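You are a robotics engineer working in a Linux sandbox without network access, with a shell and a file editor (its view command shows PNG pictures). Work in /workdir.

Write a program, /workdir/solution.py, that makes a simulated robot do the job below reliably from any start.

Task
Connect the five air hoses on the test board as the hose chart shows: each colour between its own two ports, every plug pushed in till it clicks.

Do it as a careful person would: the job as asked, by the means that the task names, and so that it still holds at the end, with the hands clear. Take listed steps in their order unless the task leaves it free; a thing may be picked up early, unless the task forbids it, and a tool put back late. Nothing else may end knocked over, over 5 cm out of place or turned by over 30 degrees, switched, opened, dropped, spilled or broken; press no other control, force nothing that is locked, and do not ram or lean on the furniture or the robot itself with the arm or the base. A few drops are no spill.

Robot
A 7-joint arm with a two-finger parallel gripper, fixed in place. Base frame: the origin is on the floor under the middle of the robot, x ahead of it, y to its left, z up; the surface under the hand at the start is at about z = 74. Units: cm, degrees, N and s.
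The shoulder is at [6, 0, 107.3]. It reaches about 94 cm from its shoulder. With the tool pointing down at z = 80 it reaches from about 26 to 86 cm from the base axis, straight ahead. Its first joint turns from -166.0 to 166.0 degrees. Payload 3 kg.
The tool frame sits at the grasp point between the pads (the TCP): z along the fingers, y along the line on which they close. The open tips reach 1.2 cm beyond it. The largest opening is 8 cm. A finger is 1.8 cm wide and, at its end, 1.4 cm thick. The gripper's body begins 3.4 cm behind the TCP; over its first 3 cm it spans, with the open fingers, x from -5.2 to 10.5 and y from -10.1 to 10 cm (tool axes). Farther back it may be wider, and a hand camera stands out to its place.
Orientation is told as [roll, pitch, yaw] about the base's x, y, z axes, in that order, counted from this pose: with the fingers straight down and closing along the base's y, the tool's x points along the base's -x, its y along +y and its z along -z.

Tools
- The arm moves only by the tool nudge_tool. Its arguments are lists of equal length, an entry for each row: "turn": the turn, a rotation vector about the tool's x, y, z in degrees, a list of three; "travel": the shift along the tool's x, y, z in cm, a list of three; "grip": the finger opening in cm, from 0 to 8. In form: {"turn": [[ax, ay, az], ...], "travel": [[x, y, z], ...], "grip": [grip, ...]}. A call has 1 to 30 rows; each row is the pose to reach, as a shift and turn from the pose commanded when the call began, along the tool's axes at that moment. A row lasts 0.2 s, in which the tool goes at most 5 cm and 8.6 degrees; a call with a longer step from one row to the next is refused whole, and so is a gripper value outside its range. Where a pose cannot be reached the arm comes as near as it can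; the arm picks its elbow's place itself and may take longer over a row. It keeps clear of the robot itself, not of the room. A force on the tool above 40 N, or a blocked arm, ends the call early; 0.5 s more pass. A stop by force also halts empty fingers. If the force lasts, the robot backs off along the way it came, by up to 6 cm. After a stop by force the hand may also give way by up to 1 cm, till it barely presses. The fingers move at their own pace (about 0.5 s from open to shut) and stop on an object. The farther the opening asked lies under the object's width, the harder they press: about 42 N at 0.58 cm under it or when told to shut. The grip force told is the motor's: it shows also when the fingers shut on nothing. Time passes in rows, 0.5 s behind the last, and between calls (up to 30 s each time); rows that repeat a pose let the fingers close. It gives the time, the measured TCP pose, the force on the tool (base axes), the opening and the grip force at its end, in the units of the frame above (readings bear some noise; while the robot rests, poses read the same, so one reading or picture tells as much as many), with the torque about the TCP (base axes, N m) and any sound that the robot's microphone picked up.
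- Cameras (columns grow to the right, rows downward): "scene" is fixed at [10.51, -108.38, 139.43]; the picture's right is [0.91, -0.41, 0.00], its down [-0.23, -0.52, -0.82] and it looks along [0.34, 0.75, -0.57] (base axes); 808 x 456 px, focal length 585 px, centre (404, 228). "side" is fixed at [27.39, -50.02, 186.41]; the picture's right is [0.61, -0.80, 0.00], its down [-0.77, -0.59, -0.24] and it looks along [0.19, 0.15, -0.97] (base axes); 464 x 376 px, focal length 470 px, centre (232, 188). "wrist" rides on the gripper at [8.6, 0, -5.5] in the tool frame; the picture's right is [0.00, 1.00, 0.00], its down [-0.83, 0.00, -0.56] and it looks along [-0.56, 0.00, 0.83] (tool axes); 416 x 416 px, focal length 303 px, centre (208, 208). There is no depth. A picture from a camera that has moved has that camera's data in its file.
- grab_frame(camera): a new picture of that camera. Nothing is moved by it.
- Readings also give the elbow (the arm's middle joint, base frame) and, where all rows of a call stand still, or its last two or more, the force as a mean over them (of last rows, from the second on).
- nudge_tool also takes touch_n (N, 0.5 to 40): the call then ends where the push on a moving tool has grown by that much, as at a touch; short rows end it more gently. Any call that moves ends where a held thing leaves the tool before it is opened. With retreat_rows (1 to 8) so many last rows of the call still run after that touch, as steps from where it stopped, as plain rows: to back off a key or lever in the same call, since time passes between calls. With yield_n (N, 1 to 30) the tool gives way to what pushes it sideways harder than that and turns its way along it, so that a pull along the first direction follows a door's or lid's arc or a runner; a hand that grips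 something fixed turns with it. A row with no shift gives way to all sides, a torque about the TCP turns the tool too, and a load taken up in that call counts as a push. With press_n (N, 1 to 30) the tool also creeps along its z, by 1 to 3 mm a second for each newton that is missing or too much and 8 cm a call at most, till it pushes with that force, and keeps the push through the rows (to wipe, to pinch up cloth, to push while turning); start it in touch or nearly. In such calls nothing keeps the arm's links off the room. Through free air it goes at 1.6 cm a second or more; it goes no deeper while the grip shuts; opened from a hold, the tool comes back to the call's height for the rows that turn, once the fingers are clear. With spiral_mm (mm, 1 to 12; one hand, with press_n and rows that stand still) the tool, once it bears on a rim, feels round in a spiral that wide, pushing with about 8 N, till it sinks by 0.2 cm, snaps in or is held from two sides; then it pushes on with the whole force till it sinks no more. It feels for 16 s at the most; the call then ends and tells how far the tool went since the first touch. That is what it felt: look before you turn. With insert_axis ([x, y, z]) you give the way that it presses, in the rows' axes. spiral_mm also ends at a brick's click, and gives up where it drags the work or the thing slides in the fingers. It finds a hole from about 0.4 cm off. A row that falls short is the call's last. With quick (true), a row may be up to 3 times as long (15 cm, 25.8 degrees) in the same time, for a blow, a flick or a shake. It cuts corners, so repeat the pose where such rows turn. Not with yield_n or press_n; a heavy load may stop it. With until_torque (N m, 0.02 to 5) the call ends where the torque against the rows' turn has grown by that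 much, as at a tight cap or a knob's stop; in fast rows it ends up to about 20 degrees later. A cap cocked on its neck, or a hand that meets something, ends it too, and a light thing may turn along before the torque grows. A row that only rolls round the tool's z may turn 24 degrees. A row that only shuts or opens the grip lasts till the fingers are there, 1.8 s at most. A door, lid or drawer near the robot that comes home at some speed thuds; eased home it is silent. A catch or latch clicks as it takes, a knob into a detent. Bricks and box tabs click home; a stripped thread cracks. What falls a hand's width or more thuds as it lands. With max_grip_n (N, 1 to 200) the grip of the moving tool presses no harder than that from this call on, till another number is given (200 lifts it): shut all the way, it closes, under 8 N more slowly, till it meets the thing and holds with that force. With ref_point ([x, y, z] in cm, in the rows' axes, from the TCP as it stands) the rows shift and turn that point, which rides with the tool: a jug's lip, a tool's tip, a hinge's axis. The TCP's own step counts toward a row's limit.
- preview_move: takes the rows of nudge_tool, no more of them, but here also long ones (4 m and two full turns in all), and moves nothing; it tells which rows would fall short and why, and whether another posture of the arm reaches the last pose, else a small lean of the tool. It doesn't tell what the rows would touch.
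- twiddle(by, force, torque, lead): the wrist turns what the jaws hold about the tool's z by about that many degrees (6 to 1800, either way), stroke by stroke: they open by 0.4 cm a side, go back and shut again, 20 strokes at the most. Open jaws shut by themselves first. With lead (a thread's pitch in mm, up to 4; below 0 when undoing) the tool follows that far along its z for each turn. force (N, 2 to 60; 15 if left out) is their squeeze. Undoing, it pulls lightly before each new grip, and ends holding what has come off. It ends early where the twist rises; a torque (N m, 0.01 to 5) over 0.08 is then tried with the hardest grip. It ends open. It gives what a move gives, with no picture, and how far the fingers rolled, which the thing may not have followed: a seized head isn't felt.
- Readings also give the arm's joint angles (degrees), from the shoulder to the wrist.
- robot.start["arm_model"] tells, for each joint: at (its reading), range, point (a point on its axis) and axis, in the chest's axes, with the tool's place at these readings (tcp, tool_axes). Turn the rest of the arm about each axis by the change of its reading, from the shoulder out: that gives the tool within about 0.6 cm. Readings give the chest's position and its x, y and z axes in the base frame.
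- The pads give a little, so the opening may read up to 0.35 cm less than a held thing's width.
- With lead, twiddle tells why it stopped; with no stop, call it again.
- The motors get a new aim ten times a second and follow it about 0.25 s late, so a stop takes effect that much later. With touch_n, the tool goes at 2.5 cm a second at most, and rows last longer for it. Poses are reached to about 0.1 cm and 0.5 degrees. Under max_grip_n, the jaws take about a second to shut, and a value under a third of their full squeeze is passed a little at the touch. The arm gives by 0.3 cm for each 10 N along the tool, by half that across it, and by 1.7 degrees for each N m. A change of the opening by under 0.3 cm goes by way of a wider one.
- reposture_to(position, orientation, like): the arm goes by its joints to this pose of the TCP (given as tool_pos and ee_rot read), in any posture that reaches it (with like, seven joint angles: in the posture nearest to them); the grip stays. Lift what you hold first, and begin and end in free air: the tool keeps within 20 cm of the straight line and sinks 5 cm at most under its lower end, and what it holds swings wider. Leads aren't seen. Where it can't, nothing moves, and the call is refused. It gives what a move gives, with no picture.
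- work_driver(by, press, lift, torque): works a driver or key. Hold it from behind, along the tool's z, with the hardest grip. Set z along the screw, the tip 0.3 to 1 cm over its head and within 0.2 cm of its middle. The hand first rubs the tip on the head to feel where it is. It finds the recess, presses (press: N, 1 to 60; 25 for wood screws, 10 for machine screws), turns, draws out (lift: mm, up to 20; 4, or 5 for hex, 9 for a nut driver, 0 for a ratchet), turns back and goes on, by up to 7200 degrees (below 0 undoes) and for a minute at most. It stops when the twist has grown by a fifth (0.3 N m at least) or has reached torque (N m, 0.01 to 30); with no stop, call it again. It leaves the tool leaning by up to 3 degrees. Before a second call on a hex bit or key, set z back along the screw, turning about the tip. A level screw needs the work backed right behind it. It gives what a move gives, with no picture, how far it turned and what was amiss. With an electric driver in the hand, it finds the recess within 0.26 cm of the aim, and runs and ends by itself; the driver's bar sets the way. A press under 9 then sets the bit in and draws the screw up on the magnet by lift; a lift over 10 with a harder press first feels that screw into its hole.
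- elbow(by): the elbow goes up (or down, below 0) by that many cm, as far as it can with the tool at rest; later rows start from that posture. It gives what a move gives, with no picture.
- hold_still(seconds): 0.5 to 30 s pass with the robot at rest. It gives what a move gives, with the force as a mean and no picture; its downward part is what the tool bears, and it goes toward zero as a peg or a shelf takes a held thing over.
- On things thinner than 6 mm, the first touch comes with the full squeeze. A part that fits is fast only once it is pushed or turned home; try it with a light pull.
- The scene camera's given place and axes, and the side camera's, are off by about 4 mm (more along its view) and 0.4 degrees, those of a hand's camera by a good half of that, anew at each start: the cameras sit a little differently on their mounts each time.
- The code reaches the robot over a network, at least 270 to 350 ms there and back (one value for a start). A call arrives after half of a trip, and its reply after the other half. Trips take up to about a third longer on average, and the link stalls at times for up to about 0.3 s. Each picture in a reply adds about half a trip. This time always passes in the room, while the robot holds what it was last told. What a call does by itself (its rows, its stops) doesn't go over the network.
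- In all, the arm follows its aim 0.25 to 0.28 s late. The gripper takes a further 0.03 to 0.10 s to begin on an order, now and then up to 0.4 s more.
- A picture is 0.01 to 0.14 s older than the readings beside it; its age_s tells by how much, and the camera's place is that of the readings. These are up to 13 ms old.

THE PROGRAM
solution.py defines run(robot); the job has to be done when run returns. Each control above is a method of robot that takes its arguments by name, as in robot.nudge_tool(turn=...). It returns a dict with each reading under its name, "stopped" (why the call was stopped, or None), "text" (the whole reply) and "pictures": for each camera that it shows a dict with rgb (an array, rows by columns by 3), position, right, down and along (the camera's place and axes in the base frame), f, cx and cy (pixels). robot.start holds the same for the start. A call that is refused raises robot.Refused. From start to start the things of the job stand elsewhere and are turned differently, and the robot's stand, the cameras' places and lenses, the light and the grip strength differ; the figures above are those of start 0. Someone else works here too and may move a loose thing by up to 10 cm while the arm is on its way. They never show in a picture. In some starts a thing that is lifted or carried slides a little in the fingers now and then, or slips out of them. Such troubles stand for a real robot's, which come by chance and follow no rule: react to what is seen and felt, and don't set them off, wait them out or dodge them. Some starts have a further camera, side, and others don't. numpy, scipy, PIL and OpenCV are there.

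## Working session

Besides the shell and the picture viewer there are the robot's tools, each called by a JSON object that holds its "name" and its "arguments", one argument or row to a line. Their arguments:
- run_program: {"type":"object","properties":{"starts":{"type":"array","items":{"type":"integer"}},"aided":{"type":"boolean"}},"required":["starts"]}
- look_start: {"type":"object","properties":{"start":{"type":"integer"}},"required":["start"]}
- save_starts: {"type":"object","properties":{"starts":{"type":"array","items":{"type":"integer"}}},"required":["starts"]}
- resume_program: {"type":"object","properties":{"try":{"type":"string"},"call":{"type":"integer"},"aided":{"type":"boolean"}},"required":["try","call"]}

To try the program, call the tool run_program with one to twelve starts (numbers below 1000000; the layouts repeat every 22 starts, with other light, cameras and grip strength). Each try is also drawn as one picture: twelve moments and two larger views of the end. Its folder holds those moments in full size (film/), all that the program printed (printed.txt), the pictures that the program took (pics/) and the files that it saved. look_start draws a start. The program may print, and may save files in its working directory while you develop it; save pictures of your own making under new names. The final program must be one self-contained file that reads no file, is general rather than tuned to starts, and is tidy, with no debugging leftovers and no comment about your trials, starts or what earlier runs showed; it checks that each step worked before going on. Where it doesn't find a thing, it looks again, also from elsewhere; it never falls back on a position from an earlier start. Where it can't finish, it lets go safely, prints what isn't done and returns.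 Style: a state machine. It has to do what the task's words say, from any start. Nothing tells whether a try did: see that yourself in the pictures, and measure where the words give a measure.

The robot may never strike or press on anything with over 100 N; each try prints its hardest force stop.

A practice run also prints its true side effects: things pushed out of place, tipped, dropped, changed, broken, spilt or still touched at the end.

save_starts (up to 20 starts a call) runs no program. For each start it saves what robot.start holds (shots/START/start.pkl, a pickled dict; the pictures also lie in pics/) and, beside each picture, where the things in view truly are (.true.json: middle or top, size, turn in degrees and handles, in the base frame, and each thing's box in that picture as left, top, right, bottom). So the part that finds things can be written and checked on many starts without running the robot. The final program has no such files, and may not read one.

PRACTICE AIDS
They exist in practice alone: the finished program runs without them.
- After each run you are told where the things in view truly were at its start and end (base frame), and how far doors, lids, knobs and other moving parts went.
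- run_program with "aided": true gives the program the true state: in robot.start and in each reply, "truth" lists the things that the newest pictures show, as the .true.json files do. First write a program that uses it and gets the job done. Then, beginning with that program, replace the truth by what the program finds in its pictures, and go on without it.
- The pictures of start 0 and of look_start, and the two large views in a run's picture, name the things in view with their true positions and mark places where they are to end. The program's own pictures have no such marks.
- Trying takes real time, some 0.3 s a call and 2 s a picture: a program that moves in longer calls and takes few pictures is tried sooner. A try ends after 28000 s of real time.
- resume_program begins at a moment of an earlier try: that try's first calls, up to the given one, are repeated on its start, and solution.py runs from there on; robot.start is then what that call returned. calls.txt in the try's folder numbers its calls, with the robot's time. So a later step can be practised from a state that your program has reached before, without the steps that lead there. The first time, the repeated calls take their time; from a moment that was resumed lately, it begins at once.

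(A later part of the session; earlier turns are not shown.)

```bash
cd /workdir/dev; cat p1_geometry.py p2_arm.py
```

```text
"""Connects the five air hoses of the test board as the hose chart shows.

Lengths are in cm and angles in degrees.  Once the board is found, everything
is told in the board's frame: its origin is on the table under the middle of
the plate, x points away from the robot and y toward the AIR manifold.
"""
from collections import Counter
from dataclasses import dataclass, replace
from itertools import cycle, islice, product

import cv2
import numpy as np
from scipy import ndimage
from scipy.optimize import least_squares
from scipy.spatial.transform import Rotation

# ------------------------------------------------------------------ the job


@dataclass(frozen=True)
class Step:
    """One plug to be pushed in.

    The hand leans toward one of the given bearings at the port.  If the hose's other plug
    is still loose, it is laid down toward one of the trails, where it can be picked up.
    """
    colour: str
    port: str
    partner: str  # the port for the hose's other plug
    leans: tuple
    trails: tuple = ()


# The hose chart, in an order that leaves the hand room at every port.
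STEPS = [
    Step("yellow", "PUSHER IN", "PUSH B", (65, 55, 75, 40, 25), (-78, -84, -72, -92)),
    Step("green", "LIFT UP", "LIFT A", (70, 60, 80, 45, 30), (-92, -86, -97, -80)),
    Step("blue", "LIFT P", "AIR 2", (-95, -105, -85, -70), (25, 32, 18, 40, 10)),
    Step("blue", "AIR 2", "LIFT P", (20, 0, 45, 70, 90, -20)),
    Step("green", "LIFT A", "LIFT UP", (0, -10, 10, -25, -40)),
    Step("red", "PUSHER OUT", "PUSH A", (60, 50, 40, 25), (-54, -48, -60, -66, -72)),
    Step("blue", "AIR 1", "PUSH P", (-80, -70, -90, -60), (48, 42, 55, 35, 62)),
    Step("blue", "PUSH P", "AIR 1", (0, -20, -40, 15, -55)),
    Step("red", "PUSH A", "PUSHER OUT", (0, -10, 10, -25, -40)),
    Step("yellow", "PUSH B", "PUSHER IN", (0, -10, 10, -25)),
]
HOSE_COLOURS = ("blue", "green", "yellow", "red")
TABLE_Z = 74.0
PLATE = (10.0, 23.0, 0.6)  # half width, half length, height
PORTS = {  # middle of each port's top
    "AIR 1": (5.0, 18.5, 4.83), "AIR 2": (-4.5, 18.5, 4.83),
    "PUSH P": (5.0, 10.5, 5.23), "PUSH A": (5.0, 6.0, 5.23), "PUSH B": (5.0, 1.5, 5.23),
    "LIFT P": (-4.5, 10.5, 5.23), "LIFT A": (-4.5, 6.0, 5.23),
    "PUSHER OUT": (5.0, -8.3, 5.63), "PUSHER IN": (5.0, -15.7, 5.63),
    "LIFT UP": (-4.5, -9.3, 5.63),
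}
PORTS = {name: np.array(top) for name, top in PORTS.items()}
BLOCKS = [  # x from, x to, y from, y to, height
    (-7.5, 7.5, 17.0, 20.0, 3.3), (-0.7, 0.7, 20.0, 22.0, 2.6),
    (-5.8, -3.2, 1.4, 12.2, 3.8), (3.7, 6.3, -3.1, 12.2, 3.8),
    (-6.1, -2.9, -14.3, -7.7, 4.1), (-5.4, -3.6, -19.0, -14.3, 3.3),
    (3.4, 6.6, -17.3, -6.7, 4.1), (4.1, 5.9, -22.0, -17.3, 3.3),
]
BUTTONS = [(-4.5, 2.7, 4.1), (5.0, -1.8, 4.1)]
CHART_HEIGHT, CHART_SLOPE = 27.0, 2.3
LOOP_HEIGHT = 21.0  # of a connected hose
STUB_HEIGHT = 13.0  # up to here a hose stands stiffly over its port
PORT_RADIUS = 0.8

# A plug, along its axis from the middle of its coloured body.
BODY_HALF, BODY_RADIUS, TIP, FERRULE = 1.2, 0.72, 2.3, 2.1
HOSE_LENGTH, HOSE_RADIUS = 30.6, 0.25
LYING_HEIGHT = 0.65  # of a plug's middle over what it lies on
SEATED_HEIGHT = 1.27  # of a latched plug's middle over its port
LOOSE_HEIGHT = 1.72  # the same, of a plug that only stands on the latch

UP = np.array([0.0, 0.0, 1.0])

# ----------------------------------------------------------------- geometry


def unit(vector):
    vector = np.asarray(vector, float)
    return vector / np.linalg.norm(vector)


def wrap(angle):
    return (angle + 180.0) % 360.0 - 180.0


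def spin(axis, angle):
    """Rotation matrices about x, y or z (0, 1, 2) for one or many angles."""
    angle = np.radians(angle)
    cos, sin = np.cos(angle), np.sin(angle)
    i, j = (axis + 1) % 3, (axis + 2) % 3
    matrix = np.zeros(np.shape(angle) + (3, 3))
    matrix[..., axis, axis] = 1.0
    matrix[..., i, i] = matrix[..., j, j] = cos
    matrix[..., j, i], matrix[..., i, j] = sin, -sin
    return matrix


def heading(yaw):
    return spin(2, yaw)[:, 0]


def at_height(place, height):
    return np.array([place[0], place[1], height], float)


def bearing(vector):
    return float(np.degrees(np.arctan2(vector[1], vector[0])))


@dataclass
class Pose:
    place: np.ndarray
    axes: np.ndarray  # as columns

    def __matmul__(self, other):
        return Pose(self.apply(other.place), self.axes @ other.axes)

    def apply(self, points):
        return np.asarray(points) @ self.axes.T + self.place

    def inverse(self):
        return Pose(-self.place @ self.axes, self.axes.T)

    def shifted(self, shift):
        return Pose(self.place + shift, self.axes)

    def step_to(self, other):
        """The shift and the rotation vector to another pose, in this pose's axes."""
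        turn = Rotation.from_matrix(self.axes.T @ other.axes).as_rotvec(degrees=True)
        return (other.place - self.place) @ self.axes, turn

    def stepped(self, shift, turn):
        return self @ Pose(shift, Rotation.from_rotvec(turn, degrees=True).as_matrix())

    def distance_to(self, other):
        return tuple(np.linalg.norm(part) for part in self.step_to(other))


def line(*poses):
    """Closely spaced poses along straight legs through the given ones."""
    path = [poses[0]]
    for start, end in zip(poses, poses[1:]):
        shift, turn = start.step_to(end)
        count = int(max(np.linalg.norm(shift) / 1.5, np.linalg.norm(turn) / 4)) + 1
        path += [start.stepped(shift * k / count, turn * k / count) for k in range(1, count + 1)]
    return path


def plug_pose(place, yaw, pitch, roll=0.0):
    """A plug's frame: x toward its tip, which dips by pitch; z toward the hand."""
    return Pose(np.array(place, float), spin(2, yaw) @ spin(1, pitch) @ spin(0, roll))


def grip_pose(slant, depth=0.96, along=-0.45, skew=0.0):
    """The tool in a plug's frame, with the fingers at slant to the plug's axis."""
    return Pose(np.array([along, 0.0, depth]), spin(1, 90.0 + slant) @ spin(2, 180.0 + skew))


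@dataclass
class Seat:
    """How a held plug sits: how much farther ahead than aimed at, how much nearer its ends are."""
    along: float = 0.0
    tip: float = 0.08
    tail: float = 0.0

    def grip(self, aimed):
        pitch = np.degrees(np.arctan2(self.tail - self.tip, TIP + FERRULE))
        middle = (self.tip * FERRULE + self.tail * TIP) / (TIP + FERRULE)
        return plug_pose([self.along, 0.0, middle], 0.0, pitch).inverse() @ aimed


CAMERA_IN_TOOL = Pose(np.array([8.6, 0.0, -5.5]), spin(1, -34.0) @ spin(2, 90.0))


def looking_pose(eye, target, yaw):
    """The tool's pose that puts its camera at eye, facing target, picture's top toward yaw."""
    along = unit(np.subtract(target, eye))
    right = unit(np.cross(along, heading(yaw)))
    camera = Pose(np.array(eye, float), np.column_stack([right, np.cross(along, right), along]))
    return camera @ CAMERA_IN_TOOL.inverse()


def looking_down(x, y, z, yaw):
    return looking_pose((x, y, z), (x, y, 0.0), yaw)


# --------------------------------------------------------------- kinematics


class Kinematics:
    """The seven-joint arm, in the base frame."""

    AXES = (2, 1, 2, 1, 2, 1, 2)
    LINKS = np.array([[0, 0, 0], [0, 0, 0], [0, 0, 31.6], [8.25, 0, 0],
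                      [-8.25, 0, 38.4], [0, 0, 0], [-8.8, 0, 0]])
    HAND_LENGTH = 20.7

    def __init__(self, start):
        model = start["arm_model"]
        self.limits = np.array(model["range"], float)
        self.limits[3] = 33.0, 168.0  # from nearly stretched to nearly meeting the base
        self.limits[5, 1] = 140.0  # farther, the hand meets the forearm
        self.shoulder = np.add(start["chest position"], model["point"][1])

    def margin(self, joints):
        return np.minimum(joints - self.limits[:, 0], self.limits[:, 1] - joints).min(-1)

    def chain(self, joints):
        """For rows of joint angles: the tool's places and axes, the joints' places and axes."""
        place, axes = np.tile(self.shoulder, (len(joints), 1)), np.eye(3)
        points, directions = [], []
        for axis, link, angle in zip(self.AXES, self.LINKS, joints.T):
            place = place + axes @ link
            axes = axes @ spin(axis, angle)
            points.append(place)
            directions.append(axes[..., axis])
        tool = place + axes[..., 2] * self.HAND_LENGTH
        return tool, axes, np.stack(points, 1), np.stack(directions, 1)

    def bulges(self, joints):
        """The middles of balls that cover the arm from the elbow to the wrist."""
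        _, _, points, directions = self.chain(joints)
        elbow, wrist, roll = points[:, 3], points[:, 4], points[:, 6]
        hinge, forearm, side, hand = np.moveaxis(directions[:, 3:], 1, 0)
        return np.stack([elbow + 5 * hinge, elbow - 5 * hinge, wrist - 22 * forearm,
                         wrist - 11 * forearm + 4 * side, wrist + side, wrist + 7.5 * side,
                         roll - 3 * hand, roll + 2 * hand], 1)

    def postures(self, pose):
        """Postures that reach a pose, solved for a range of angles of the last joint."""
        upper, fore = self.LINKS[2] + self.LINKS[3], self.LINKS[4]
        q7 = np.arange(self.limits[6, 0] + 2, self.limits[6, 1], 5.0)
        axes6 = pose.axes @ spin(2, -q7)
        reach = pose.place - axes6 @ (self.LINKS[6] + UP * self.HAND_LENGTH) - self.shoulder
        with np.errstate(invalid="ignore"):
            bend = np.arccos(((reach ** 2).sum(1) - upper @ upper - fore @ fore)
                             / (2 * np.linalg.norm(upper) * np.linalg.norm(fore)))
            q4 = np.degrees(bend + np.arctan2(upper[0], upper[2]) - np.arctan2(fore[0], fore[2]))
            in4 = spin(1, -q4) @ upper + fore
            in6 = np.einsum("nij,ni->nj", axes6, reach)
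            roll = np.degrees(np.arcsin(-in6[:, 1] / in4[:, 0]))
        found = []
        for q5 in (roll, 180.0 - roll):
            q6 = np.degrees(np.arctan2(in4[:, 0] * np.cos(np.radians(q5)), in4[:, 2])
                            - np.arctan2(in6[:, 0], in6[:, 2]))
            axes3 = axes6 @ spin(1, -q6) @ spin(2, -q5) @ spin(1, -q4)
            for sign in (1, -1):
                q1 = np.degrees(np.arctan2(sign * axes3[:, 1, 2], sign * axes3[:, 0, 2]))
                q2 = np.degrees(sign * np.arccos(np.clip(axes3[:, 2, 2], -1, 1)))
                q3 = np.degrees(np.arctan2(sign * axes3[:, 2, 1], -sign * axes3[:, 2, 0]))
                found.append(np.column_stack([q1, q2, q3, q4, wrap(q5), wrap(q6), q7]))
        found = np.vstack(found)
        found = found[np.isfinite(found).all(1)]
        return found[self.margin(found) > 1]

    def track(self, joints, path):
        """The postures that the arm's controller goes through along a path, for rows of
        starting postures, and for each the least room that its joints have on the way."""
        history, room = [], self.margin(joints)
        for pose in path:
            before = joints
            for _ in range(2):
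                place, axes, points, directions = self.chain(joints)
                turn = Rotation.from_matrix(pose.axes @ axes.swapaxes(1, 2)).as_rotvec()
                error = np.hstack([(pose.place - place) / 50, turn])
                rates = np.concatenate([np.cross(directions, place[:, None] - points) / 50,
                                        directions], 2)
                weights = np.linalg.solve(rates.swapaxes(1, 2) @ rates + 1e-4 * np.eye(6),
                                          error[..., None])
                joints = joints + np.degrees(rates @ weights)[..., 0]
            haste = abs(joints - before).max(1)
            room = np.minimum.reduce([room, self.margin(joints), 2 * (25 - haste),
                                      30 - 1000 * abs(error).max(1)])
            history.append(joints)
        return np.array(history), room


# ---------------------------------------------------------------- the robot

FINGERS_DOWN = np.diag([-1.0, 1.0, -1.0])


class Setback(Exception):
    """A step did not work out; the state machine decides how to go on."""


@dataclass
class View:
    """A picture with the pose of its camera (x right, y down, z along the view)."""
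    rgb: np.ndarray
    camera: Pose
    focal: float
    middle: np.ndarray

    @classmethod
    def of(cls, picture):
        axes = np.column_stack([picture["right"], picture["down"], picture["along"]])
        camera = Pose(np.array(picture["position"], float), Rotation.from_matrix(axes).as_matrix())
        return cls(np.asarray(picture["rgb"]), camera, picture["f"],
                   np.array([picture["cx"], picture["cy"]]) - 0.5)

    def project(self, points):
        seen = self.camera.inverse().apply(points)
        return seen[..., :2] / np.maximum(seen[..., 2:], 1e-3) * self.focal + self.middle

    def sample(self, image, points, outside=0):
        """What an image of this view holds at a two-dimensional array of points."""
        pixels = np.clip(self.project(points), -9, 9999).astype(np.float32)
        return cv2.remap(image, pixels[..., 0], pixels[..., 1], cv2.INTER_LINEAR,
                         borderValue=[outside] * 3)

    def ray(self, pixel):
        return self.camera.axes @ np.append((pixel - self.middle) / self.focal, 1.0)

    def on_level(self, pixel, height):
        ray = self.ray(pixel)
        return self.camera.place + ray * (height - self.camera.place[2]) / ray[2]


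class Arm:
    """Moves the tool through poses of the board's frame and keeps the last readings."""

    def __init__(self, robot):
        self.robot = robot
        self.reply = robot.start
        self.kinematics = Kinematics(robot.start)
        self.board = Pose(np.zeros(3), np.eye(3))  # in the base frame
        self.mount = Pose(np.zeros(3), np.eye(3))  # the hand camera, seen from its given pose
        self.opening = float(np.clip(self.reply["gripper_width"], 0, 8))
        self.aim = self.pose
        self.pops = 0

    def set_board(self, board):
        self.aim = board.inverse() @ self.board @ self.aim
        self.board = board

    @property
    def pose(self):
        axes = Rotation.from_euler("xyz", self.reply["ee_rot"], degrees=True).as_matrix()
        return self.board.inverse() @ Pose(np.array(self.reply["tool_pos"]), axes @ FINGERS_DOWN)

    @property
    def joints(self):
        return np.array(self.reply["joint angles"])

    @property
    def width(self):
        return self.reply["gripper_width"]

    @property
    def force(self):
        return np.array(self.reply.get("mean force", self.reply["ft_force"])) @ self.board.axes

    def heard(self, sound):
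        return any(row.startswith("heard") and sound in row
                   for row in self.reply["text"].splitlines())

    def look(self, camera="wrist"):
        view = View.of(self.robot.grab_frame(camera=camera)["pictures"][camera])
        pose = self.board.inverse() @ view.camera
        return replace(view, camera=pose @ self.mount if camera == "wrist" else pose)

    def rows(self, poses, opening=None, **options):
        """One call of nudge_tool; tells whether it ran to its end."""
        if opening is not None:
            self.opening = opening
        steps = [self.aim.step_to(pose) for pose in poses]
        self.reply = self.robot.nudge_tool(
            turn=[turn.tolist() for _, turn in steps], travel=[shift.tolist() for shift, _ in steps],
            grip=[self.opening] * len(poses), **options)
        self.pops += self.heard("pop")
        off, askew = self.pose.distance_to(poses[-1])
        done = not self.reply["stopped"] and off < 1.8 and askew < 4.0
        deflected = done and "press_n" not in options and np.linalg.norm(self.force) > 2.5
        self.aim = poses[-1] if deflected else self.pose
        return done

    def follow(self, path, speed=4.2, opening=None, rest=0, **options):
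        """Goes along closely spaced poses at speed (cm a row), easing in and out."""
        path = line(self.aim, path[0]) + path[1:]
        rate = min(7.5, 2.5 * speed)
        legs = [max(far / speed, turn / rate, 1e-6) for far, turn in
                (a.distance_to(b) for a, b in zip(path, path[1:]))]
        marks = np.concatenate([[0], np.cumsum(legs)])
        paces = np.ones(int(marks[-1]) + 2)
        paces[[0, -1]] = 0.5
        poses = []
        for at in np.interp(np.cumsum(paces) / paces.sum() * marks[-1], marks, range(len(path))):
            k = min(int(at), len(path) - 2)
            shift, turn = path[k].step_to(path[k + 1])
            poses.append(path[k].stepped(shift * (at - k), turn * (at - k)))
        poses += [path[-1]] * rest
        return all(self.rows(poses[first:first + 30], opening, **options)
                   for first in range(0, len(poses) - 1, 29))

    def go(self, path, speed=4.2, **options):
        """As follow, for a way that has to be free."""
        if not self.follow(path if isinstance(path, list) else [path], speed, **options):
            raise Setback("the arm stopped short: %s" % (self.reply["stopped"] or "out of reach"))

    def set_opening(self, opening):
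        self.rows([self.aim] * 3, opening)

    def wait(self, seconds):
        self.reply = self.robot.hold_still(seconds=seconds)

    def reposture(self, joints, splits=2):
        """Swings to a posture, in parts if need be; tells whether it got there."""
        (place,), (axes,), _, _ = self.kinematics.chain(joints[None])
        angles = Rotation.from_matrix(axes @ FINGERS_DOWN).as_euler("xyz", degrees=True)
        try:
            self.reply = self.robot.reposture_to(
                position=place.tolist(), orientation=angles.tolist(), like=joints.tolist())
        except self.robot.Refused:
            return splits > 0 and all(self.reposture(part, splits - 1)
                                      for part in ((self.joints + joints) / 2, joints))
        self.pops += self.heard("pop")
        self.aim = self.pose
        if self.reply["stopped"]:
            raise Setback("the arm stopped short: %s" % self.reply["stopped"])
        return True
```

```bash
cd /workdir/dev; cat p3_board.py p4_plugs.py
```

```text
# -------------------------------------------------------- finding the board


def level_grid(xs, ys, height):
    """Points of a level plane; rows go with y and columns with x."""
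    x, y = np.meshgrid(xs, ys)
    return np.stack([x, y, np.full(x.shape, float(height))], -1)


def ramp(value, zero, one):
    return np.clip((value - zero) / (one - zero), 0.0, 1.0)


def sight_board(view):
    """The board's rough pose in the view's frame, and a score: a white plate, gold at one end."""
    reach = np.arange(-95.0, 96.0)
    image = cv2.GaussianBlur(view.rgb, (0, 0), 1.2)
    low, high = (view.sample(image, level_grid(reach, reach, TABLE_Z + rise)).astype(np.float32)
                 for rise in (0.6, 3.2))
    grey = low.mean(2)
    table = ramp((low[..., 2] - low[..., 0]) / (grey + 10), 0.05, 0.2) * (grey > 30) * (grey < 190)
    plate = (ramp(grey, 120, 170) * (1 - table) - table).astype(np.float32)
    gold = (ramp((high[..., 0] - high[..., 2]) / (high.mean(2) + 10), 0.4, 0.7)
            * (high[..., 1] > 0.55 * high[..., 0])).astype(np.float32)
    around = level_grid(np.arange(-32, 33), np.arange(-32, 33), 0)
    best, board = -np.inf, None
    for yaw in range(0, 360, 3):
        x, y, _ = np.moveaxis(around @ spin(2, yaw), -1, 0)
        edge = np.maximum(abs(x) - PLATE[0], abs(y) - PLATE[1])
        inside, outside, manifold = (
            (part / part.sum()).astype(np.float32) for part in
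            ((edge < 0) & (edge > -2.5), (edge > 0) & (edge < 2.5),
             (abs(x + 0.5) < 7) & (abs(y - 18.5) < 1.6)))
        score = cv2.filter2D(plate, -1, (inside - outside) / 2) + cv2.filter2D(gold, -1, manifold)
        row, column = np.unravel_index(score.argmax(), score.shape)
        if score[row, column] > best:
            best = score[row, column]
            board = Pose(np.array([reach[column], reach[row], TABLE_Z]), spin(2, yaw))
    return board, best


def port_likeness(view, top, reach, cell):
    """How much each spot around top looks like a port: a dark disc in a pale ring."""
    rim = int(0.6 / cell)
    offsets = np.arange(-int(reach / cell) - rim, int(reach / cell) + rim + 1) * cell
    grey = cv2.cvtColor(view.rgb, cv2.COLOR_RGB2GRAY).astype(np.float32)
    patch = view.sample(grey, level_grid(offsets, offsets, 0) + top, outside=128)
    radius = np.hypot(*np.mgrid[-rim:rim + 1, -rim:rim + 1]) * cell
    disc, ring = ramp(radius, 0.38, 0.28), ramp(abs(radius - 0.52), 0.12, 0.06)
    disc, ring = (np.float32(part / part.sum()) for part in (disc, ring))
    contrast = cv2.filter2D(patch, -1, ring - disc)
    spread = np.sqrt(np.maximum(
        cv2.filter2D(patch ** 2, -1, ring) - cv2.filter2D(patch, -1, ring) ** 2, 0))
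    return ramp(contrast - spread, 0, 255)[rim:-rim, rim:-rim], offsets[rim:-rim]


def place_board(views):
    """The board's pose in the views' frame, to a few mm, from its pattern of ports."""
    cell, maps = 0.1, []
    for top in PORTS.values():
        found = [port_likeness(view, top, 8.0, cell)[0] for view in views]
        maps.append(sum(cv2.dilate(np.minimum(one, 0.3), np.ones((5, 5))) for one in found))
    best, board, half, middle = -1.0, None, 50, len(maps[0]) // 2
    for yaw in np.arange(-8, 8.1, 0.5):
        score = 0
        for top, likeness in zip(PORTS.values(), maps):
            x, y = middle + np.round((spin(2, yaw) @ top - top)[:2] / cell).astype(int)
            score = score + likeness[y - half:y + half + 1, x - half:x + half + 1]
        score = cv2.GaussianBlur(score, (0, 0), 1.5)
        if score.max() > best:
            best = score.max()
            y, x = (np.array(np.unravel_index(score.argmax(), score.shape)) - half) * cell
            board = Pose(np.array([x, y, 0.0]), spin(2, yaw))
    return board


def calibrate(views):
    """Fits the board's pose and the hand camera's seat on its mount to the ports seen.

    Returns both as corrections, with the number of sightings that agree with them.
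    """
    rough = place_board(views)

    def unpack(values):
        board = rough @ Pose(values[:3], spin(2, values[3]))
        return board, Pose(np.zeros(3), np.eye(3)).stepped(values[4:7], values[7:])

    def corrected(values):
        board, mount = unpack(values)
        return [replace(view, camera=board.inverse() @ view.camera @ mount) for view in views]

    def misses(values):
        now = corrected(values)
        pixels = [now[k].project(top) - pixel for k, top, pixel in sightings]
        return np.concatenate(pixels + [values[2:3] * 10, values[4:7], values[7:]])

    values, sightings = np.zeros(10), []
    for reach in (0.7, 0.4, 0.25):
        sightings = []
        for k, view in enumerate(corrected(values)):
            for top in PORTS.values():
                likeness, offsets = port_likeness(view, top, reach, 0.02)
                y, x = np.unravel_index(likeness.argmax(), likeness.shape)
                if likeness[y, x] > 0.12 and 0 < min(x, y) and max(x, y) < len(offsets) - 1:
                    sightings.append((k, top, view.project(top + [offsets[x], offsets[y], 0])))
        if len(sightings) < 8:
            return (*unpack(values), 0)
        values = least_squares(misses, values, loss="cauchy", f_scale=0.5).x
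    errors = np.linalg.norm(misses(values)[:2 * len(sightings)].reshape(-1, 2), axis=1)
    return (*unpack(values), int((errors < 0.8).sum()))


def plate_white(views):
    """The colour in which the camera shows the white plate."""
    spots = level_grid([-1.8, -1.2, 8.0, 9.0], np.arange(-20, 15, 1.0), PLATE[2])
    colours = np.vstack([view.sample(view.rgb, spots).reshape(-1, 3) for view in views])
    colours = colours[(colours.min(1) > 110) & (colours.max(1) < 252)]
    colours = colours[colours[:, 2] < 1.25 * colours[:, 0]]
    return np.median(colours, 0) if len(colours) else np.full(3, 200.0)


# -------------------------------------------------------- finding the plugs


def colour_maps(view, white):
    """For each pixel, how much it looks like each hose colour, and like the table."""
    red, green, blue = np.moveaxis(view.rgb / white, -1, 0).astype(np.float32)

    def over(one, other):
        return (one - other) / (one + other + 0.04)

    table = ((over(blue, red) > 0.07) & (over(blue, red) < 0.26) & (over(blue, green) > 0.01)
             & (green > 0.22) & (green < 0.95))
    return {
        "blue": ramp(over(blue, red), 0.24, 0.42) * ramp(over(blue, green), 0.0, 0.08),
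        "green": ramp(over(green, blue), 0.0, 0.16) * ramp(over(green, red), 0.06, 0.18),
        "red": ramp(over(red, green), 0.15, 0.33),
        "yellow": (ramp(over(green, blue), 0.1, 0.34) * ramp(over(green, red), 0.12, 0.04)
                   * ramp(over(red, green), 0.24, 0.16)),
        "black": np.float32(np.maximum(red, np.maximum(green, blue)) < 0.4),
        "table": cv2.morphologyEx(np.float32(table), cv2.MORPH_OPEN, np.ones((5, 5))),
    }


def box_corners(xs, ys, zs):
    return np.array([(x, y, z) for x in xs for y in ys for z in zs], float)


def finger_corners(opening):
    """The corners of the two fingers, in the tool's frame."""
    half = opening / 2
    return [np.vstack([box_corners((-0.9, 0.9), (side * half, side * (half + 1.4)), (1.2,)),
                       box_corners((-1.1, 1.1), (side * half, side * (half + 2.7)), (-3.4,))])
            for side in (1, -1)]


class Sighting:
    """A hand-camera picture, sorted by colour, with the part that the fingers leave open."""

    def __init__(self, view, white, opening):
        self.view = view
        self.maps = colour_maps(view, white)
        self.open = np.ones(view.rgb.shape[:2], np.float32)
        for corners in finger_corners(opening):
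            self.hide(replace(view, camera=CAMERA_IN_TOOL).project(corners), 9)
        x0, x1, y0, y1, height = BLOCKS[0]
        manifold = box_corners((x0, x1), (y0, y1), (PLATE[2], height))
        if (view.camera.inverse().apply(manifold)[:, 2] > 1).all():
            self.maps["yellow"] *= 1 - self.outline(view.project(manifold), 5)
        self.others = {  # for each colour, where hoses of the other colours may hide it
            colour: cv2.dilate(np.float32(np.max(
                [self.maps[other] for other in HOSE_COLOURS if other != colour], 0) > 0.4),
                np.ones((3, 3))) for colour in HOSE_COLOURS}

    def outline(self, pixels, border):
        mask = np.zeros(self.view.rgb.shape[:2], np.uint8)
        hull = cv2.convexHull(np.round(np.clip(pixels, -9999, 9999)).astype(np.int32))
        cv2.fillConvexPoly(mask, hull, 1)
        cv2.polylines(mask, [hull], True, 1, 2 * border)
        return mask

    def hide(self, pixels, border):
        self.open *= 1 - self.outline(pixels, border)

    def at(self, image, points):
        """Smoothly interpolated values of an image at points of any shape."""
        pixels = self.view.project(points)
        return ndimage.map_coordinates(image, [pixels[..., 1], pixels[..., 0]], order=1)


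@dataclass
class Plug:
    """A plug, or a piece of its hose; the yaw points toward the plug's tip."""
    colour: str
    place: np.ndarray
    yaw: float
    pitch: float
    swell: float = 0.0  # by so many pixels its colour spreads past its outline
    match: float = 0.0
    lead: float = 0.0  # for a piece of hose, how far it is from the plug
    exact: bool = False  # whether it was measured from close by

    @property
    def axis(self):
        return plug_pose(self.place, self.yaw, self.pitch).axes[:, 0]

    @property
    def lying_hose(self):
        return self.lead > 0 and self.place[2] < 1

    def is_at(self, other):
        return self.colour == other.colour and np.linalg.norm((self.place - other.place)[:2]) < 0.8

    def __str__(self):
        return "%s %s at %s" % (self.colour, "hose" if self.lead else "plug", self.place.round(1))


STENCIL_ALONG, STENCIL_ACROSS = (grid.ravel() for grid in np.meshgrid(
    np.arange(-3.6, 3.61, 0.1), np.arange(-1.1, 1.11, 0.1)))


def stencil(plug, sighting):
    """Points across a plug as a camera sees it, and the colour that it should show there."""
    along, across = STENCIL_ALONG, abs(STENCIL_ACROSS)
    ray = plug.place - sighting.view.camera.place
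    pixel = np.linalg.norm(ray) / sighting.view.focal
    soft = 0.06 + 0.9 * pixel
    lean = np.clip(unit(ray) @ plug.axis, -0.9, 0.9)
    bulge = abs(lean) / np.sqrt(1 - lean ** 2)
    points = (plug.place + np.outer(along, plug.axis)
              + np.outer(STENCIL_ACROSS, unit(np.cross(plug.axis, ray))))

    def inside(radius, start, end):
        cap = bulge * np.sqrt(np.maximum(radius ** 2 - across ** 2, 0))
        depth = np.minimum(radius - across, np.minimum(along - start, end - along) + cap)
        return ramp(depth + plug.swell * pixel, -soft, soft)

    if lean > 0:
        metal = inside(0.38, -FERRULE, -BODY_HALF)
    else:
        metal = inside(0.3, BODY_HALF, TIP)
    body = inside(BODY_RADIUS, -BODY_HALF, BODY_HALF) * (1 - metal)
    return points, np.maximum(body, inside(HOSE_RADIUS, -9.0, -FERRULE))


def stencil_weights(plug, sightings):
    """How far each stencil point counts in each sighting that shows the plug."""
    weights = []
    for sighting in sightings:
        points = stencil(plug, sighting)[0]
        weight = (sighting.at(sighting.open, points)
                  * (1 - sighting.at(sighting.others[plug.colour], points)))
        if weight[(abs(STENCIL_ALONG) < BODY_HALF) & (abs(STENCIL_ACROSS) < 0.75)].mean() > 0.45:
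            weights.append((sighting, weight * np.where(abs(STENCIL_ALONG) > 2.8, 0.7, 1.0)))
    return weights


def stencil_misses(plug, weights):
    misses = []
    for sighting, weight in weights:
        points, expected = stencil(plug, sighting)
        misses.append(weight * (sighting.at(sighting.maps[plug.colour], points) - expected))
    return np.concatenate(misses)


def rate_plug(plug, sightings):
    """1 where the pictures show just this plug, about 0 where they show none."""
    weights = stencil_weights(plug, sightings)
    if not weights:
        return 0.0
    blank = sum(((weight * stencil(plug, sighting)[1]) ** 2).sum() for sighting, weight in weights)
    return float(1 - (stencil_misses(plug, weights) ** 2).sum() / blank)


def fit_plug(plug, sightings, doubts):
    """Moves a plug to where it suits the pictures; doubts(plug) tells what else speaks against a pose."""
    weights = stencil_weights(plug, sightings)
    if not weights:
        return replace(plug, match=0.0)

    def moved(values):
        change = values - 1
        return replace(plug, place=plug.place + change[:3], yaw=plug.yaw + 30 * change[3],
                       pitch=plug.pitch + 30 * change[4], swell=plug.swell + 5 * change[5])

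    def misses(values):
        guess = moved(values)
        return np.concatenate([stencil_misses(guess, weights), doubts(guess), [guess.swell]])

    best = moved(least_squares(misses, np.ones(6), diff_step=0.01, max_nfev=15, xtol=2e-3).x)
    return replace(best, yaw=wrap(best.yaw), match=rate_plug(best, sightings))


def resting_height(plug):
    """The height of the middle of a plug that touches the table or the plate."""
    sin, cos = abs(np.sin(np.radians(plug.pitch))), np.cos(np.radians(plug.pitch))
    on_plate = abs(plug.place[0]) < PLATE[0] and abs(plug.place[1]) < PLATE[1]
    return on_plate * PLATE[2] + max(LYING_HEIGHT * cos + BODY_HALF * sin,
                                     0.3 * cos + TIP * sin)


def resting_doubts(plug):
    gap = plug.place[2] - resting_height(plug)
    return np.array([1.5 * np.arctan(gap / 0.3) + 5 * min(gap, 0),
                     np.arctan(plug.pitch / 10) + min(plug.pitch, 0) / 5])


def settled(plug):
    """A measured plug, laid flat if it nearly lies flat."""
    flat = resting_height(replace(plug, pitch=0))
    if plug.place[2] < flat + 0.15 and plug.pitch < 7:
        return replace(plug, pitch=0.0, place=at_height(plug.place, flat))
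    return replace(plug, place=at_height(plug.place, max(plug.place[2], resting_height(plug))))


def standing_plug(step, sightings):
    """The upright plug over a step's port that best suits the sightings."""
    top = PORTS[step.port]

    def doubts(plug):
        return np.append(30 * (plug.place - top)[:2], plug.pitch - 90)

    return fit_plug(Plug(step.colour, top + UP * SEATED_HEIGHT, 0, 90), sightings, doubts)


def plug_in_fingers(view, shade):
    """How much farther ahead a held plug sits than assumed, and how much nearer its tail is.

    The view is told in the plug's assumed frame.  What it does not show is given as None.
    """
    marks, eye = np.arange(-3.8, 2.8, 0.02), view.camera.place
    profile = view.sample(shade, level_grid(marks, np.arange(-0.12, 0.13, 0.04), 0)).mean(0)
    coloured = ndimage.binary_closing(profile > 0.5, iterations=8)
    ends = marks[1:][coloured[:-1] & ~coloured[1:]]
    shares = {along: coloured[abs(marks - along) < BODY_HALF].mean()
              for along in ends - BODY_HALF if abs(along) < 1.0}
    along = max(shares, key=shares.get, default=None)
    if along is None or shares[along] < 0.6:
        return None, None
    hose = ends[abs(along - FERRULE - ends) < 0.4]
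    if not len(hose) or hose[-1] > eye[0] - 1.2:
        return along, None
    return along, eye[2] * (1 - (along - FERRULE - eye[0]) / (hose[-1] - eye[0])) - 0.37


def blobs(sighting, colour):
    """The middles of patches of a colour that are as wide as a plug's body."""
    view = sighting.view
    pixels_per_cm = view.focal / (view.camera.place[2] - LYING_HEIGHT)
    mask, bridged = (cv2.morphologyEx(np.uint8(sighting.maps[colour] > 0.4), cv2.MORPH_CLOSE,
                                      np.ones((size, size))) for size in (2, int(pixels_per_cm) + 4))
    mask |= bridged & np.uint8(sighting.others[colour])
    depth = cv2.distanceTransform(mask, cv2.DIST_L2, cv2.DIST_MASK_PRECISE)
    room = cv2.distanceTransform(np.pad(sighting.open, 1).astype(np.uint8), cv2.DIST_L2, 3)
    labels, count = ndimage.label(depth > 0.3 + 0.36 * pixels_per_cm)
    for label in range(1, count + 1):
        pixels = np.argwhere(labels == label)[:, ::-1].astype(float)
        column, row = pixels.mean(0).astype(int)
        if 0.3 < len(pixels) / pixels_per_cm ** 2 < 5 and room[row, column] > pixels_per_cm:
            yield pixels.mean(0)


def plug_along_ray(sighting, pixel, colour, sightings):
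    """The loose plug that best explains a patch of colour in one of the sightings."""
    def on_ray(height, yaw, pitch):
        return Plug(colour, sighting.view.on_level(pixel, height), yaw, pitch)

    fits = []
    for _ in range(2):
        yaw = max(range(0, 360, 12), key=lambda yaw: rate_plug(on_ray(0.8, yaw, 0), [sighting]))
        for turn in (0, 180):
            guesses = [on_ray(height, yaw + turn, pitch) for height, pitch in (
                (0.65, 0), (1.1, 20), (1.7, 30), (2.4, 50), (3.2, 10), (4.5, 0), (6.0, 10))]
            guess = max(guesses, key=lambda plug: rate_plug(plug, sightings) - plug.place[2] / 50)
            fits.append(fit_plug(guess, sightings, resting_doubts))
        best = max(fits, key=lambda plug: plug.match)
        if not 0.3 < best.match < 0.9:
            break
        pixel = sighting.view.project(best.place)
    return best


def find_plugs(sightings, colour, wanted=lambda place: True):
    """The loose plugs of a colour that the sightings show, best match first."""
    fits = []
    for sighting in sightings:
        eye = sighting.view.camera.place
        for pixel in blobs(sighting, colour):
            ray = unit(sighting.view.ray(pixel))
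            known = any(np.linalg.norm(np.cross(plug.place - eye, ray)) < 0.7 and plug.match > 0.88
                        for plug in fits)
            if ray[2] < -0.4 and not known and wanted(sighting.view.on_level(pixel, LYING_HEIGHT)):
                fits.append(plug_along_ray(sighting, pixel, colour, sightings))
    found = []
    for plug in sorted(fits, key=lambda plug: -plug.match):
        if plug.match > 0.6 and wanted(plug.place) and all(
                np.linalg.norm(plug.place - other.place) > 1.1 for other in found):
            found.append(plug)
    return found


def nearest_plug(rough, sightings, least_match):
    """The plug that close sightings show nearest to where one was seen from afar, or None."""
    plugs = find_plugs(sightings, rough.colour,
                       lambda place: np.linalg.norm((place - rough.place)[:2]) < 8)
    plug = min((plug for plug in plugs if plug.match > least_match),
               key=lambda plug: np.linalg.norm(plug.place - rough.place), default=None)
    if plug and len(sightings) == 1:  # a single picture makes a plug seem to stand more steeply
        plug = replace(plug, place=plug.place - 0.2 * UP, pitch=max(plug.pitch - 5, 0))
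    return plug and settled(plug)


def follow_hose(step, sightings):
    """The pieces of a hose that rises from a step's partner port and that are well seen in the air."""
    shades = [cv2.GaussianBlur(sighting.maps[step.colour], (0, 0), 1.0) * sighting.open
              + 0.4 * (1 - sighting.open) for sighting in sightings]

    def shown(points):
        return np.array([sighting.view.sample(shade, points, 0.4)
                         for sighting, shade in zip(sightings, shades)])

    bends = [angle * heading(yaw) for angle in (6, 13, 24) for yaw in range(0, 360, 45)] + [0 * UP]
    turns = Rotation.from_rotvec(bends, degrees=True).as_matrix()
    paths = (PORTS[step.partner] + UP * (SEATED_HEIGHT + FERRULE))[None, None]
    frames, costs = np.eye(3)[None], np.zeros(1)
    for _ in range(int(HOSE_LENGTH)):  # the best few hundred curves, grown by 1 cm at a time
        frames = frames[:, None] @ turns
        ends = paths[:, -1:] + frames[..., 2]
        costs = (costs[:, None] + np.square(bends).sum(1) / 2500 - shown(ends).mean(0)).ravel()
        order, ends = np.argsort(costs), ends.reshape(-1, 3)
        best = order[np.sort(np.unique(np.rint(5 * ends[order]), axis=0, return_index=True)[1])[:600]]
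        paths = np.concatenate([paths[best // len(turns)], ends[best, None]], 1)
        frames, costs = frames.reshape(-1, 3, 3)[best], costs[best]
    path, pieces = paths[0], []
    sure = np.sort(shown(path[None])[:, 0], 0)[-2] > 0.5
    for k in range(14, len(path) - 1, 2):
        axis = unit(path[k + 1] - path[k - 1])
        if sure[k - 1:k + 2].all() and sure[3:k].mean() > 0.7 and path[k, 2] > 1.5:
            pieces.append(Plug(step.colour, path[k], bearing(axis), -np.degrees(np.arcsin(axis[2])),
                               lead=HOSE_LENGTH + FERRULE - k, exact=True))
    return pieces
```

```bash
cd /workdir/dev; cat p5_room.py
```

```text
# ------------------------------------------------- what the hand must not hit

ARM_RADIUS = 6.2


def box_points(xs, ys, zs, spacing=1.0):
    """Points all over the faces of a box."""
    marks = [np.linspace(low, high, int(np.ceil((high - low) / spacing)) + 1)
             for low, high in (xs, ys, zs)]
    points = box_corners(*marks)
    return points[((points == points.min(0)) | (points == points.max(0))).any(1)]


def hand_points():
    """Points on the hand and the wrist, without the fingers, in the tool's frame."""
    camera = Pose(np.array([9.5, 0.0, -6.8]), CAMERA_IN_TOOL.axes)
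    barrel = [radius * heading(angle) + UP * z for angle in range(0, 360, 20)
              for radius, z in ((4.5, -10.5), (4.5, -13), (5, -16), (5.5, -20), (5.5, -26))]
    return np.vstack([
        box_points((-2.1, 2.1), (-10.1, 10.1), (-9.0, -3.4), 1.1),
        box_points((-3.2, 3.2), (-5.0, 5.0), (-10.0, -5.5), 1.3),
        box_points((-5.2, -2.1), (-2.5, 2.5), (-9.0, -4.6), 1.3),
        box_points((3.2, 8.5), (-0.6, 0.6), (-10.5, -7.5), 1.2),
        camera.apply(box_points(*[(-1.2, 1.2)] * 3, 0.8)),
        box_points((-2.5, 2.5), (-8.8, 8.8), (-13.5, -11.0), 2.5), barrel])


def finger_points(opening):
    """Points on the fingers, in the tool's frame."""
    points = box_points((-0.9, 0.9), (0.0, 1.4), (-3.4, 1.2), 0.6)
    points[:, 1] = opening / 2 + points[:, 1] * (1 + ramp(points[:, 2], -0.9, -3.4))
    return np.vstack([points, points * [1, -1, 1]])


class Room:
    """Maps of the table top: how high things stand, and where hoses lie."""

    CELL = 0.25
    XS, YS = np.arange(-32, 64, CELL), np.arange(-68, 68, CELL)
    GROUND = level_grid(XS, YS, 0.2)
    HAND = hand_points()

    def __init__(self):
        x, y = self.GROUND[..., 0], self.GROUND[..., 1]
        self.board = PLATE[2] * self.within(-PLATE[0], PLATE[0], -PLATE[1], PLATE[1], 0.15)
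        for *sides, height in BLOCKS:
            self.board = np.maximum(self.board, height * self.within(*sides, 0.5))
        for top in PORTS.values():
            self.board = np.maximum(self.board, top[2] * self.around(top, PORT_RADIUS + 0.1))
        for top in BUTTONS:
            self.board = np.maximum(self.board, (top[2] + 0.3) * self.around(top, 1.2))
        self.beyond = (x > 22) | (abs(y) > 58)
        self.bare = np.zeros(x.shape, bool)  # where the table has been seen
        self.covered = np.zeros(x.shape, bool)  # where only something else has
        self.tall = np.zeros(x.shape, bool)
        self.ceiling = np.full(x.shape, CHART_HEIGHT)  # of the tall things
        self.supply = np.zeros(x.shape, bool)  # the black supply hose
        self.hoses = {colour: np.zeros(x.shape, bool) for colour in HOSE_COLOURS}
        self.set_standing([])

    def within(self, x0, x1, y0, y1, border=0.0):
        return np.outer((self.YS >= y0 - border) & (self.YS <= y1 + border),
                        (self.XS >= x0 - border) & (self.XS <= x1 + border))

    def around(self, place, radius):
        return np.hypot(self.XS - place[0], self.YS[:, None] - place[1]) <= radius

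    def widened(self, cells, border):
        return cv2.distanceTransform(np.uint8(~cells), cv2.DIST_L2, 5) * self.CELL <= border

    def at(self, grid, points):
        cells = np.rint((np.asarray(points)[..., :2] - [self.XS[0], self.YS[0]]) / self.CELL)
        cells = np.clip(cells.astype(int), 0, [len(self.XS) - 1, len(self.YS) - 1])
        return grid[cells[..., 1], cells[..., 0]]

    def set_standing(self, ports):
        """Takes in which ports hold a plug, and works out the heights that go with that."""
        self.standing = list(ports)
        self.hanging = {step.colour for step in STEPS  # the hoses with just one end plugged in
                        if step.port in ports and step.partner not in ports}
        self.heights = np.maximum(self.board, self.ceiling * self.widened(self.tall, 1.0))
        self.heights = np.maximum(self.heights, 0.9 * self.widened(self.supply, 0.3))
        hoses, loops = np.zeros((2,) + self.board.shape)
        for step in STEPS:
            if step.port in ports:
                top, other = PORTS[step.port], PORTS[step.partner]
                ferrule = top[2] + SEATED_HEIGHT + FERRULE + 0.3
                self.heights = np.maximum(self.heights, ferrule * self.around(top, 1.3))
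                hoses = np.maximum(hoses, STUB_HEIGHT * self.around(top, 2.0))
                loops = np.maximum(loops, LOOP_HEIGHT * self.around(top, 12.0))
                if step.partner in ports:
                    arch = self.around(0.7 * top + 0.3 * other, 3.5)
                    hoses = np.maximum(hoses, (STUB_HEIGHT + 2) * arch)
        self.arm_floor = self.ball_floor(np.maximum(self.heights, hoses), ARM_RADIUS)
        self.travel_heights = np.maximum(self.ball_floor(self.heights, 4.0), loops + 3)

    def ball_floor(self, heights, radius):
        """How low the middle of a ball can sink at each place."""
        cells = round(1 / self.CELL)
        coarse = ndimage.maximum_filter(heights, cells)[cells // 2::cells, cells // 2::cells]
        squares = (np.mgrid[-8:9, -8:9] ** 2).sum(0)
        ball = np.sqrt(np.maximum(radius ** 2 - squares, 0))
        return np.kron(ndimage.grey_dilation(coarse, footprint=ball > 0, structure=ball),
                       np.ones((cells, cells)))

    def bulky(self, cells):
        """The cells that belong to patches wider than hoses."""
        return self.widened(~self.widened(~cells, 1.6), 2.4) & cells

    def take_in(self, sightings):
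        """Marks the chart and other tall things: there, no sighting shows the table."""
        bare, covered = np.zeros_like(self.bare), np.zeros_like(self.bare)
        for sighting in sightings:
            seen = sighting.view.sample(sighting.open, self.GROUND) > 0.9
            table = sighting.view.sample(sighting.maps["table"], self.GROUND) > 0.5
            bare |= seen & table
            covered |= self.bulky(seen & ~table)
        self.bare = bare | (self.bare & ~covered)
        self.covered = (self.covered | covered) & ~self.bare
        self.supply |= ~self.bare & self.within(-6, 22, 22, 56) & np.logical_or.reduce(
            [sighting.view.sample(sighting.maps["black"] * sighting.open, self.GROUND) > 0.5
             for sighting in sightings])
        self.tall = (self.bulky(~self.bare) & self.beyond
                     | self.bulky(self.covered) & ~self.within(-32, 22, -48, 48)
                     & self.within(-12, 64, -68, 68))
        labels, count = ndimage.label(self.bulky(self.covered & self.within(22, 64, -48, 48)))
        if count:
            self.mark_chart(labels == np.bincount(labels[labels > 0]).argmax())
        self.set_standing(self.standing)

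    def mark_chart(self, cells):
        """Marks the chart, whose face leans back from the long edge that is nearest the board."""
        hull = cv2.convexHull(np.argwhere(cells)[:, ::-1].astype(np.int32))
        chart = cv2.fillConvexPoly(np.zeros(cells.shape, np.uint8), hull, 1) > 0
        self.tall |= chart
        edge = self.GROUND[cells & self.widened(~cells, 0.3)]

        def edge_length(yaw):
            depths = edge @ heading(yaw)
            return (depths < depths.min() + 0.8).sum() * self.CELL

        yaw = max(range(-35, 36), key=edge_length)
        depth = self.GROUND @ heading(yaw) - (edge @ heading(yaw)).min()
        sloped = self.widened(chart, 2.0) & (edge_length(yaw) > 25)
        self.ceiling = np.where(sloped, np.clip(CHART_SLOPE * (depth + 1), 0, CHART_HEIGHT),
                                CHART_HEIGHT)

    def blank_out(self, sighting):
        """Hides the seated plugs in a sighting, and the tall things: the chart shows hoses too."""
        view, (height, width) = sighting.view, sighting.open.shape
        pixels = level_grid(np.arange(width) - view.middle[0], np.arange(height) - view.middle[1],
                            view.focal)
        rays = pixels / view.focal @ view.camera.axes.T
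        ground = view.camera.place + rays * view.camera.place[2] / np.maximum(-rays[..., 2:], 0.05)
        sighting.open *= self.at(self.widened(~self.tall, 1.0), ground)
        for port in self.standing:
            plug = PORTS[port] + box_corners((-0.7, 0.7), (-0.7, 0.7), (0.0, 2.6))
            if (view.camera.inverse().apply(plug)[:, 2] > 1).all():
                sighting.hide(view.project(plug), 2)

    def note_hoses(self, sightings):
        """Marks where hoses lie, as far as the sightings show the table top."""
        for colour in HOSE_COLOURS:
            shown, seen = np.zeros((2,) + self.bare.shape)
            for sighting in sightings:
                visible = sighting.view.sample(sighting.open, self.GROUND) > 0.9
                shown += visible & (sighting.view.sample(sighting.maps[colour], self.GROUND) > 0.3)
                seen += visible
            self.hoses[colour] = np.where(seen > 0, shown > 0.55 * seen, self.hoses[colour])

    def hose_near(self, guess):
        """The piece of hose that lies about as guessed, or None."""
        points = self.GROUND[self.hoses[guess.colour] & self.around(guess.place, 1.9)]
        if len(points) < 10:
            return None
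        middle = points.mean(0)
        _, spread, axes = np.linalg.svd((points - middle) / np.sqrt(len(points)), False)
        along = axes[0] * np.sign(axes[0] @ guess.axis)
        if spread[0] < 0.6 or spread[1] > 0.3 or along @ guess.axis < 0.75:
            return None
        place = middle + along * ((guess.place - middle) @ along)
        return replace(guess, place=at_height(place, HOSE_RADIUS), yaw=bearing(along), pitch=0.0)

    def trace(self, plug):
        """The pieces of hose that lie on the table behind a plug."""
        pieces, last = [], plug
        for lead in np.arange(4.0, HOSE_LENGTH + 1, 1.5):
            gap = lead - last.lead
            guess = replace(last, place=last.place - gap * heading(last.yaw), pitch=0.0, lead=lead)
            piece = self.hose_near(guess) if gap < 7.5 else None
            if piece:
                pieces.append(piece)
                last = piece
        return pieces

    def clearance(self, path, opening, heights=None):
        """The least height of the hand and of its fingers over anything, along a path."""
        heights = self.heights if heights is None else heights
        gaps = []
        for points, spare in ((self.HAND, 0.4), (finger_points(opening), 0.0)):
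            points = np.array([pose.apply(points) for pose in path])
            gaps.append((points[..., 2] - self.at(heights, points)).min() - spare)
        return min(gaps)

    def clutter(self, plug, others):
        """Heights of the loose plugs, and of the hoses, around a plug or a piece of hose."""
        offset = self.GROUND - plug.place
        own = ((abs(offset @ heading(plug.yaw + 90)) < 1.15)
               & (abs(offset @ heading(plug.yaw)) < 4.5))
        hoses = 2 * HOSE_RADIUS * self.supply
        for colour, cells in self.hoses.items():
            hangs = colour != plug.colour and colour in self.hanging
            hoses = np.maximum(hoses, (3.0 if hangs else 2 * HOSE_RADIUS)
                               * (cells & ~own if colour == plug.colour else cells))
        plugs = np.zeros(own.shape, bool)
        for other in others:
            if np.linalg.norm(other.place - plug.place) > 1.1:
                for along in (-0.7, 0.0, 0.7):
                    plugs |= self.around(other.place + along * other.axis, 0.85)
        return 1.3 * plugs, hoses

    def arm_clearance(self, bulges):
        """The least height of the arm over anything, from the balls that cover it."""
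        return (bulges[..., 2] - self.at(self.arm_floor, bulges)).min(-1)
```

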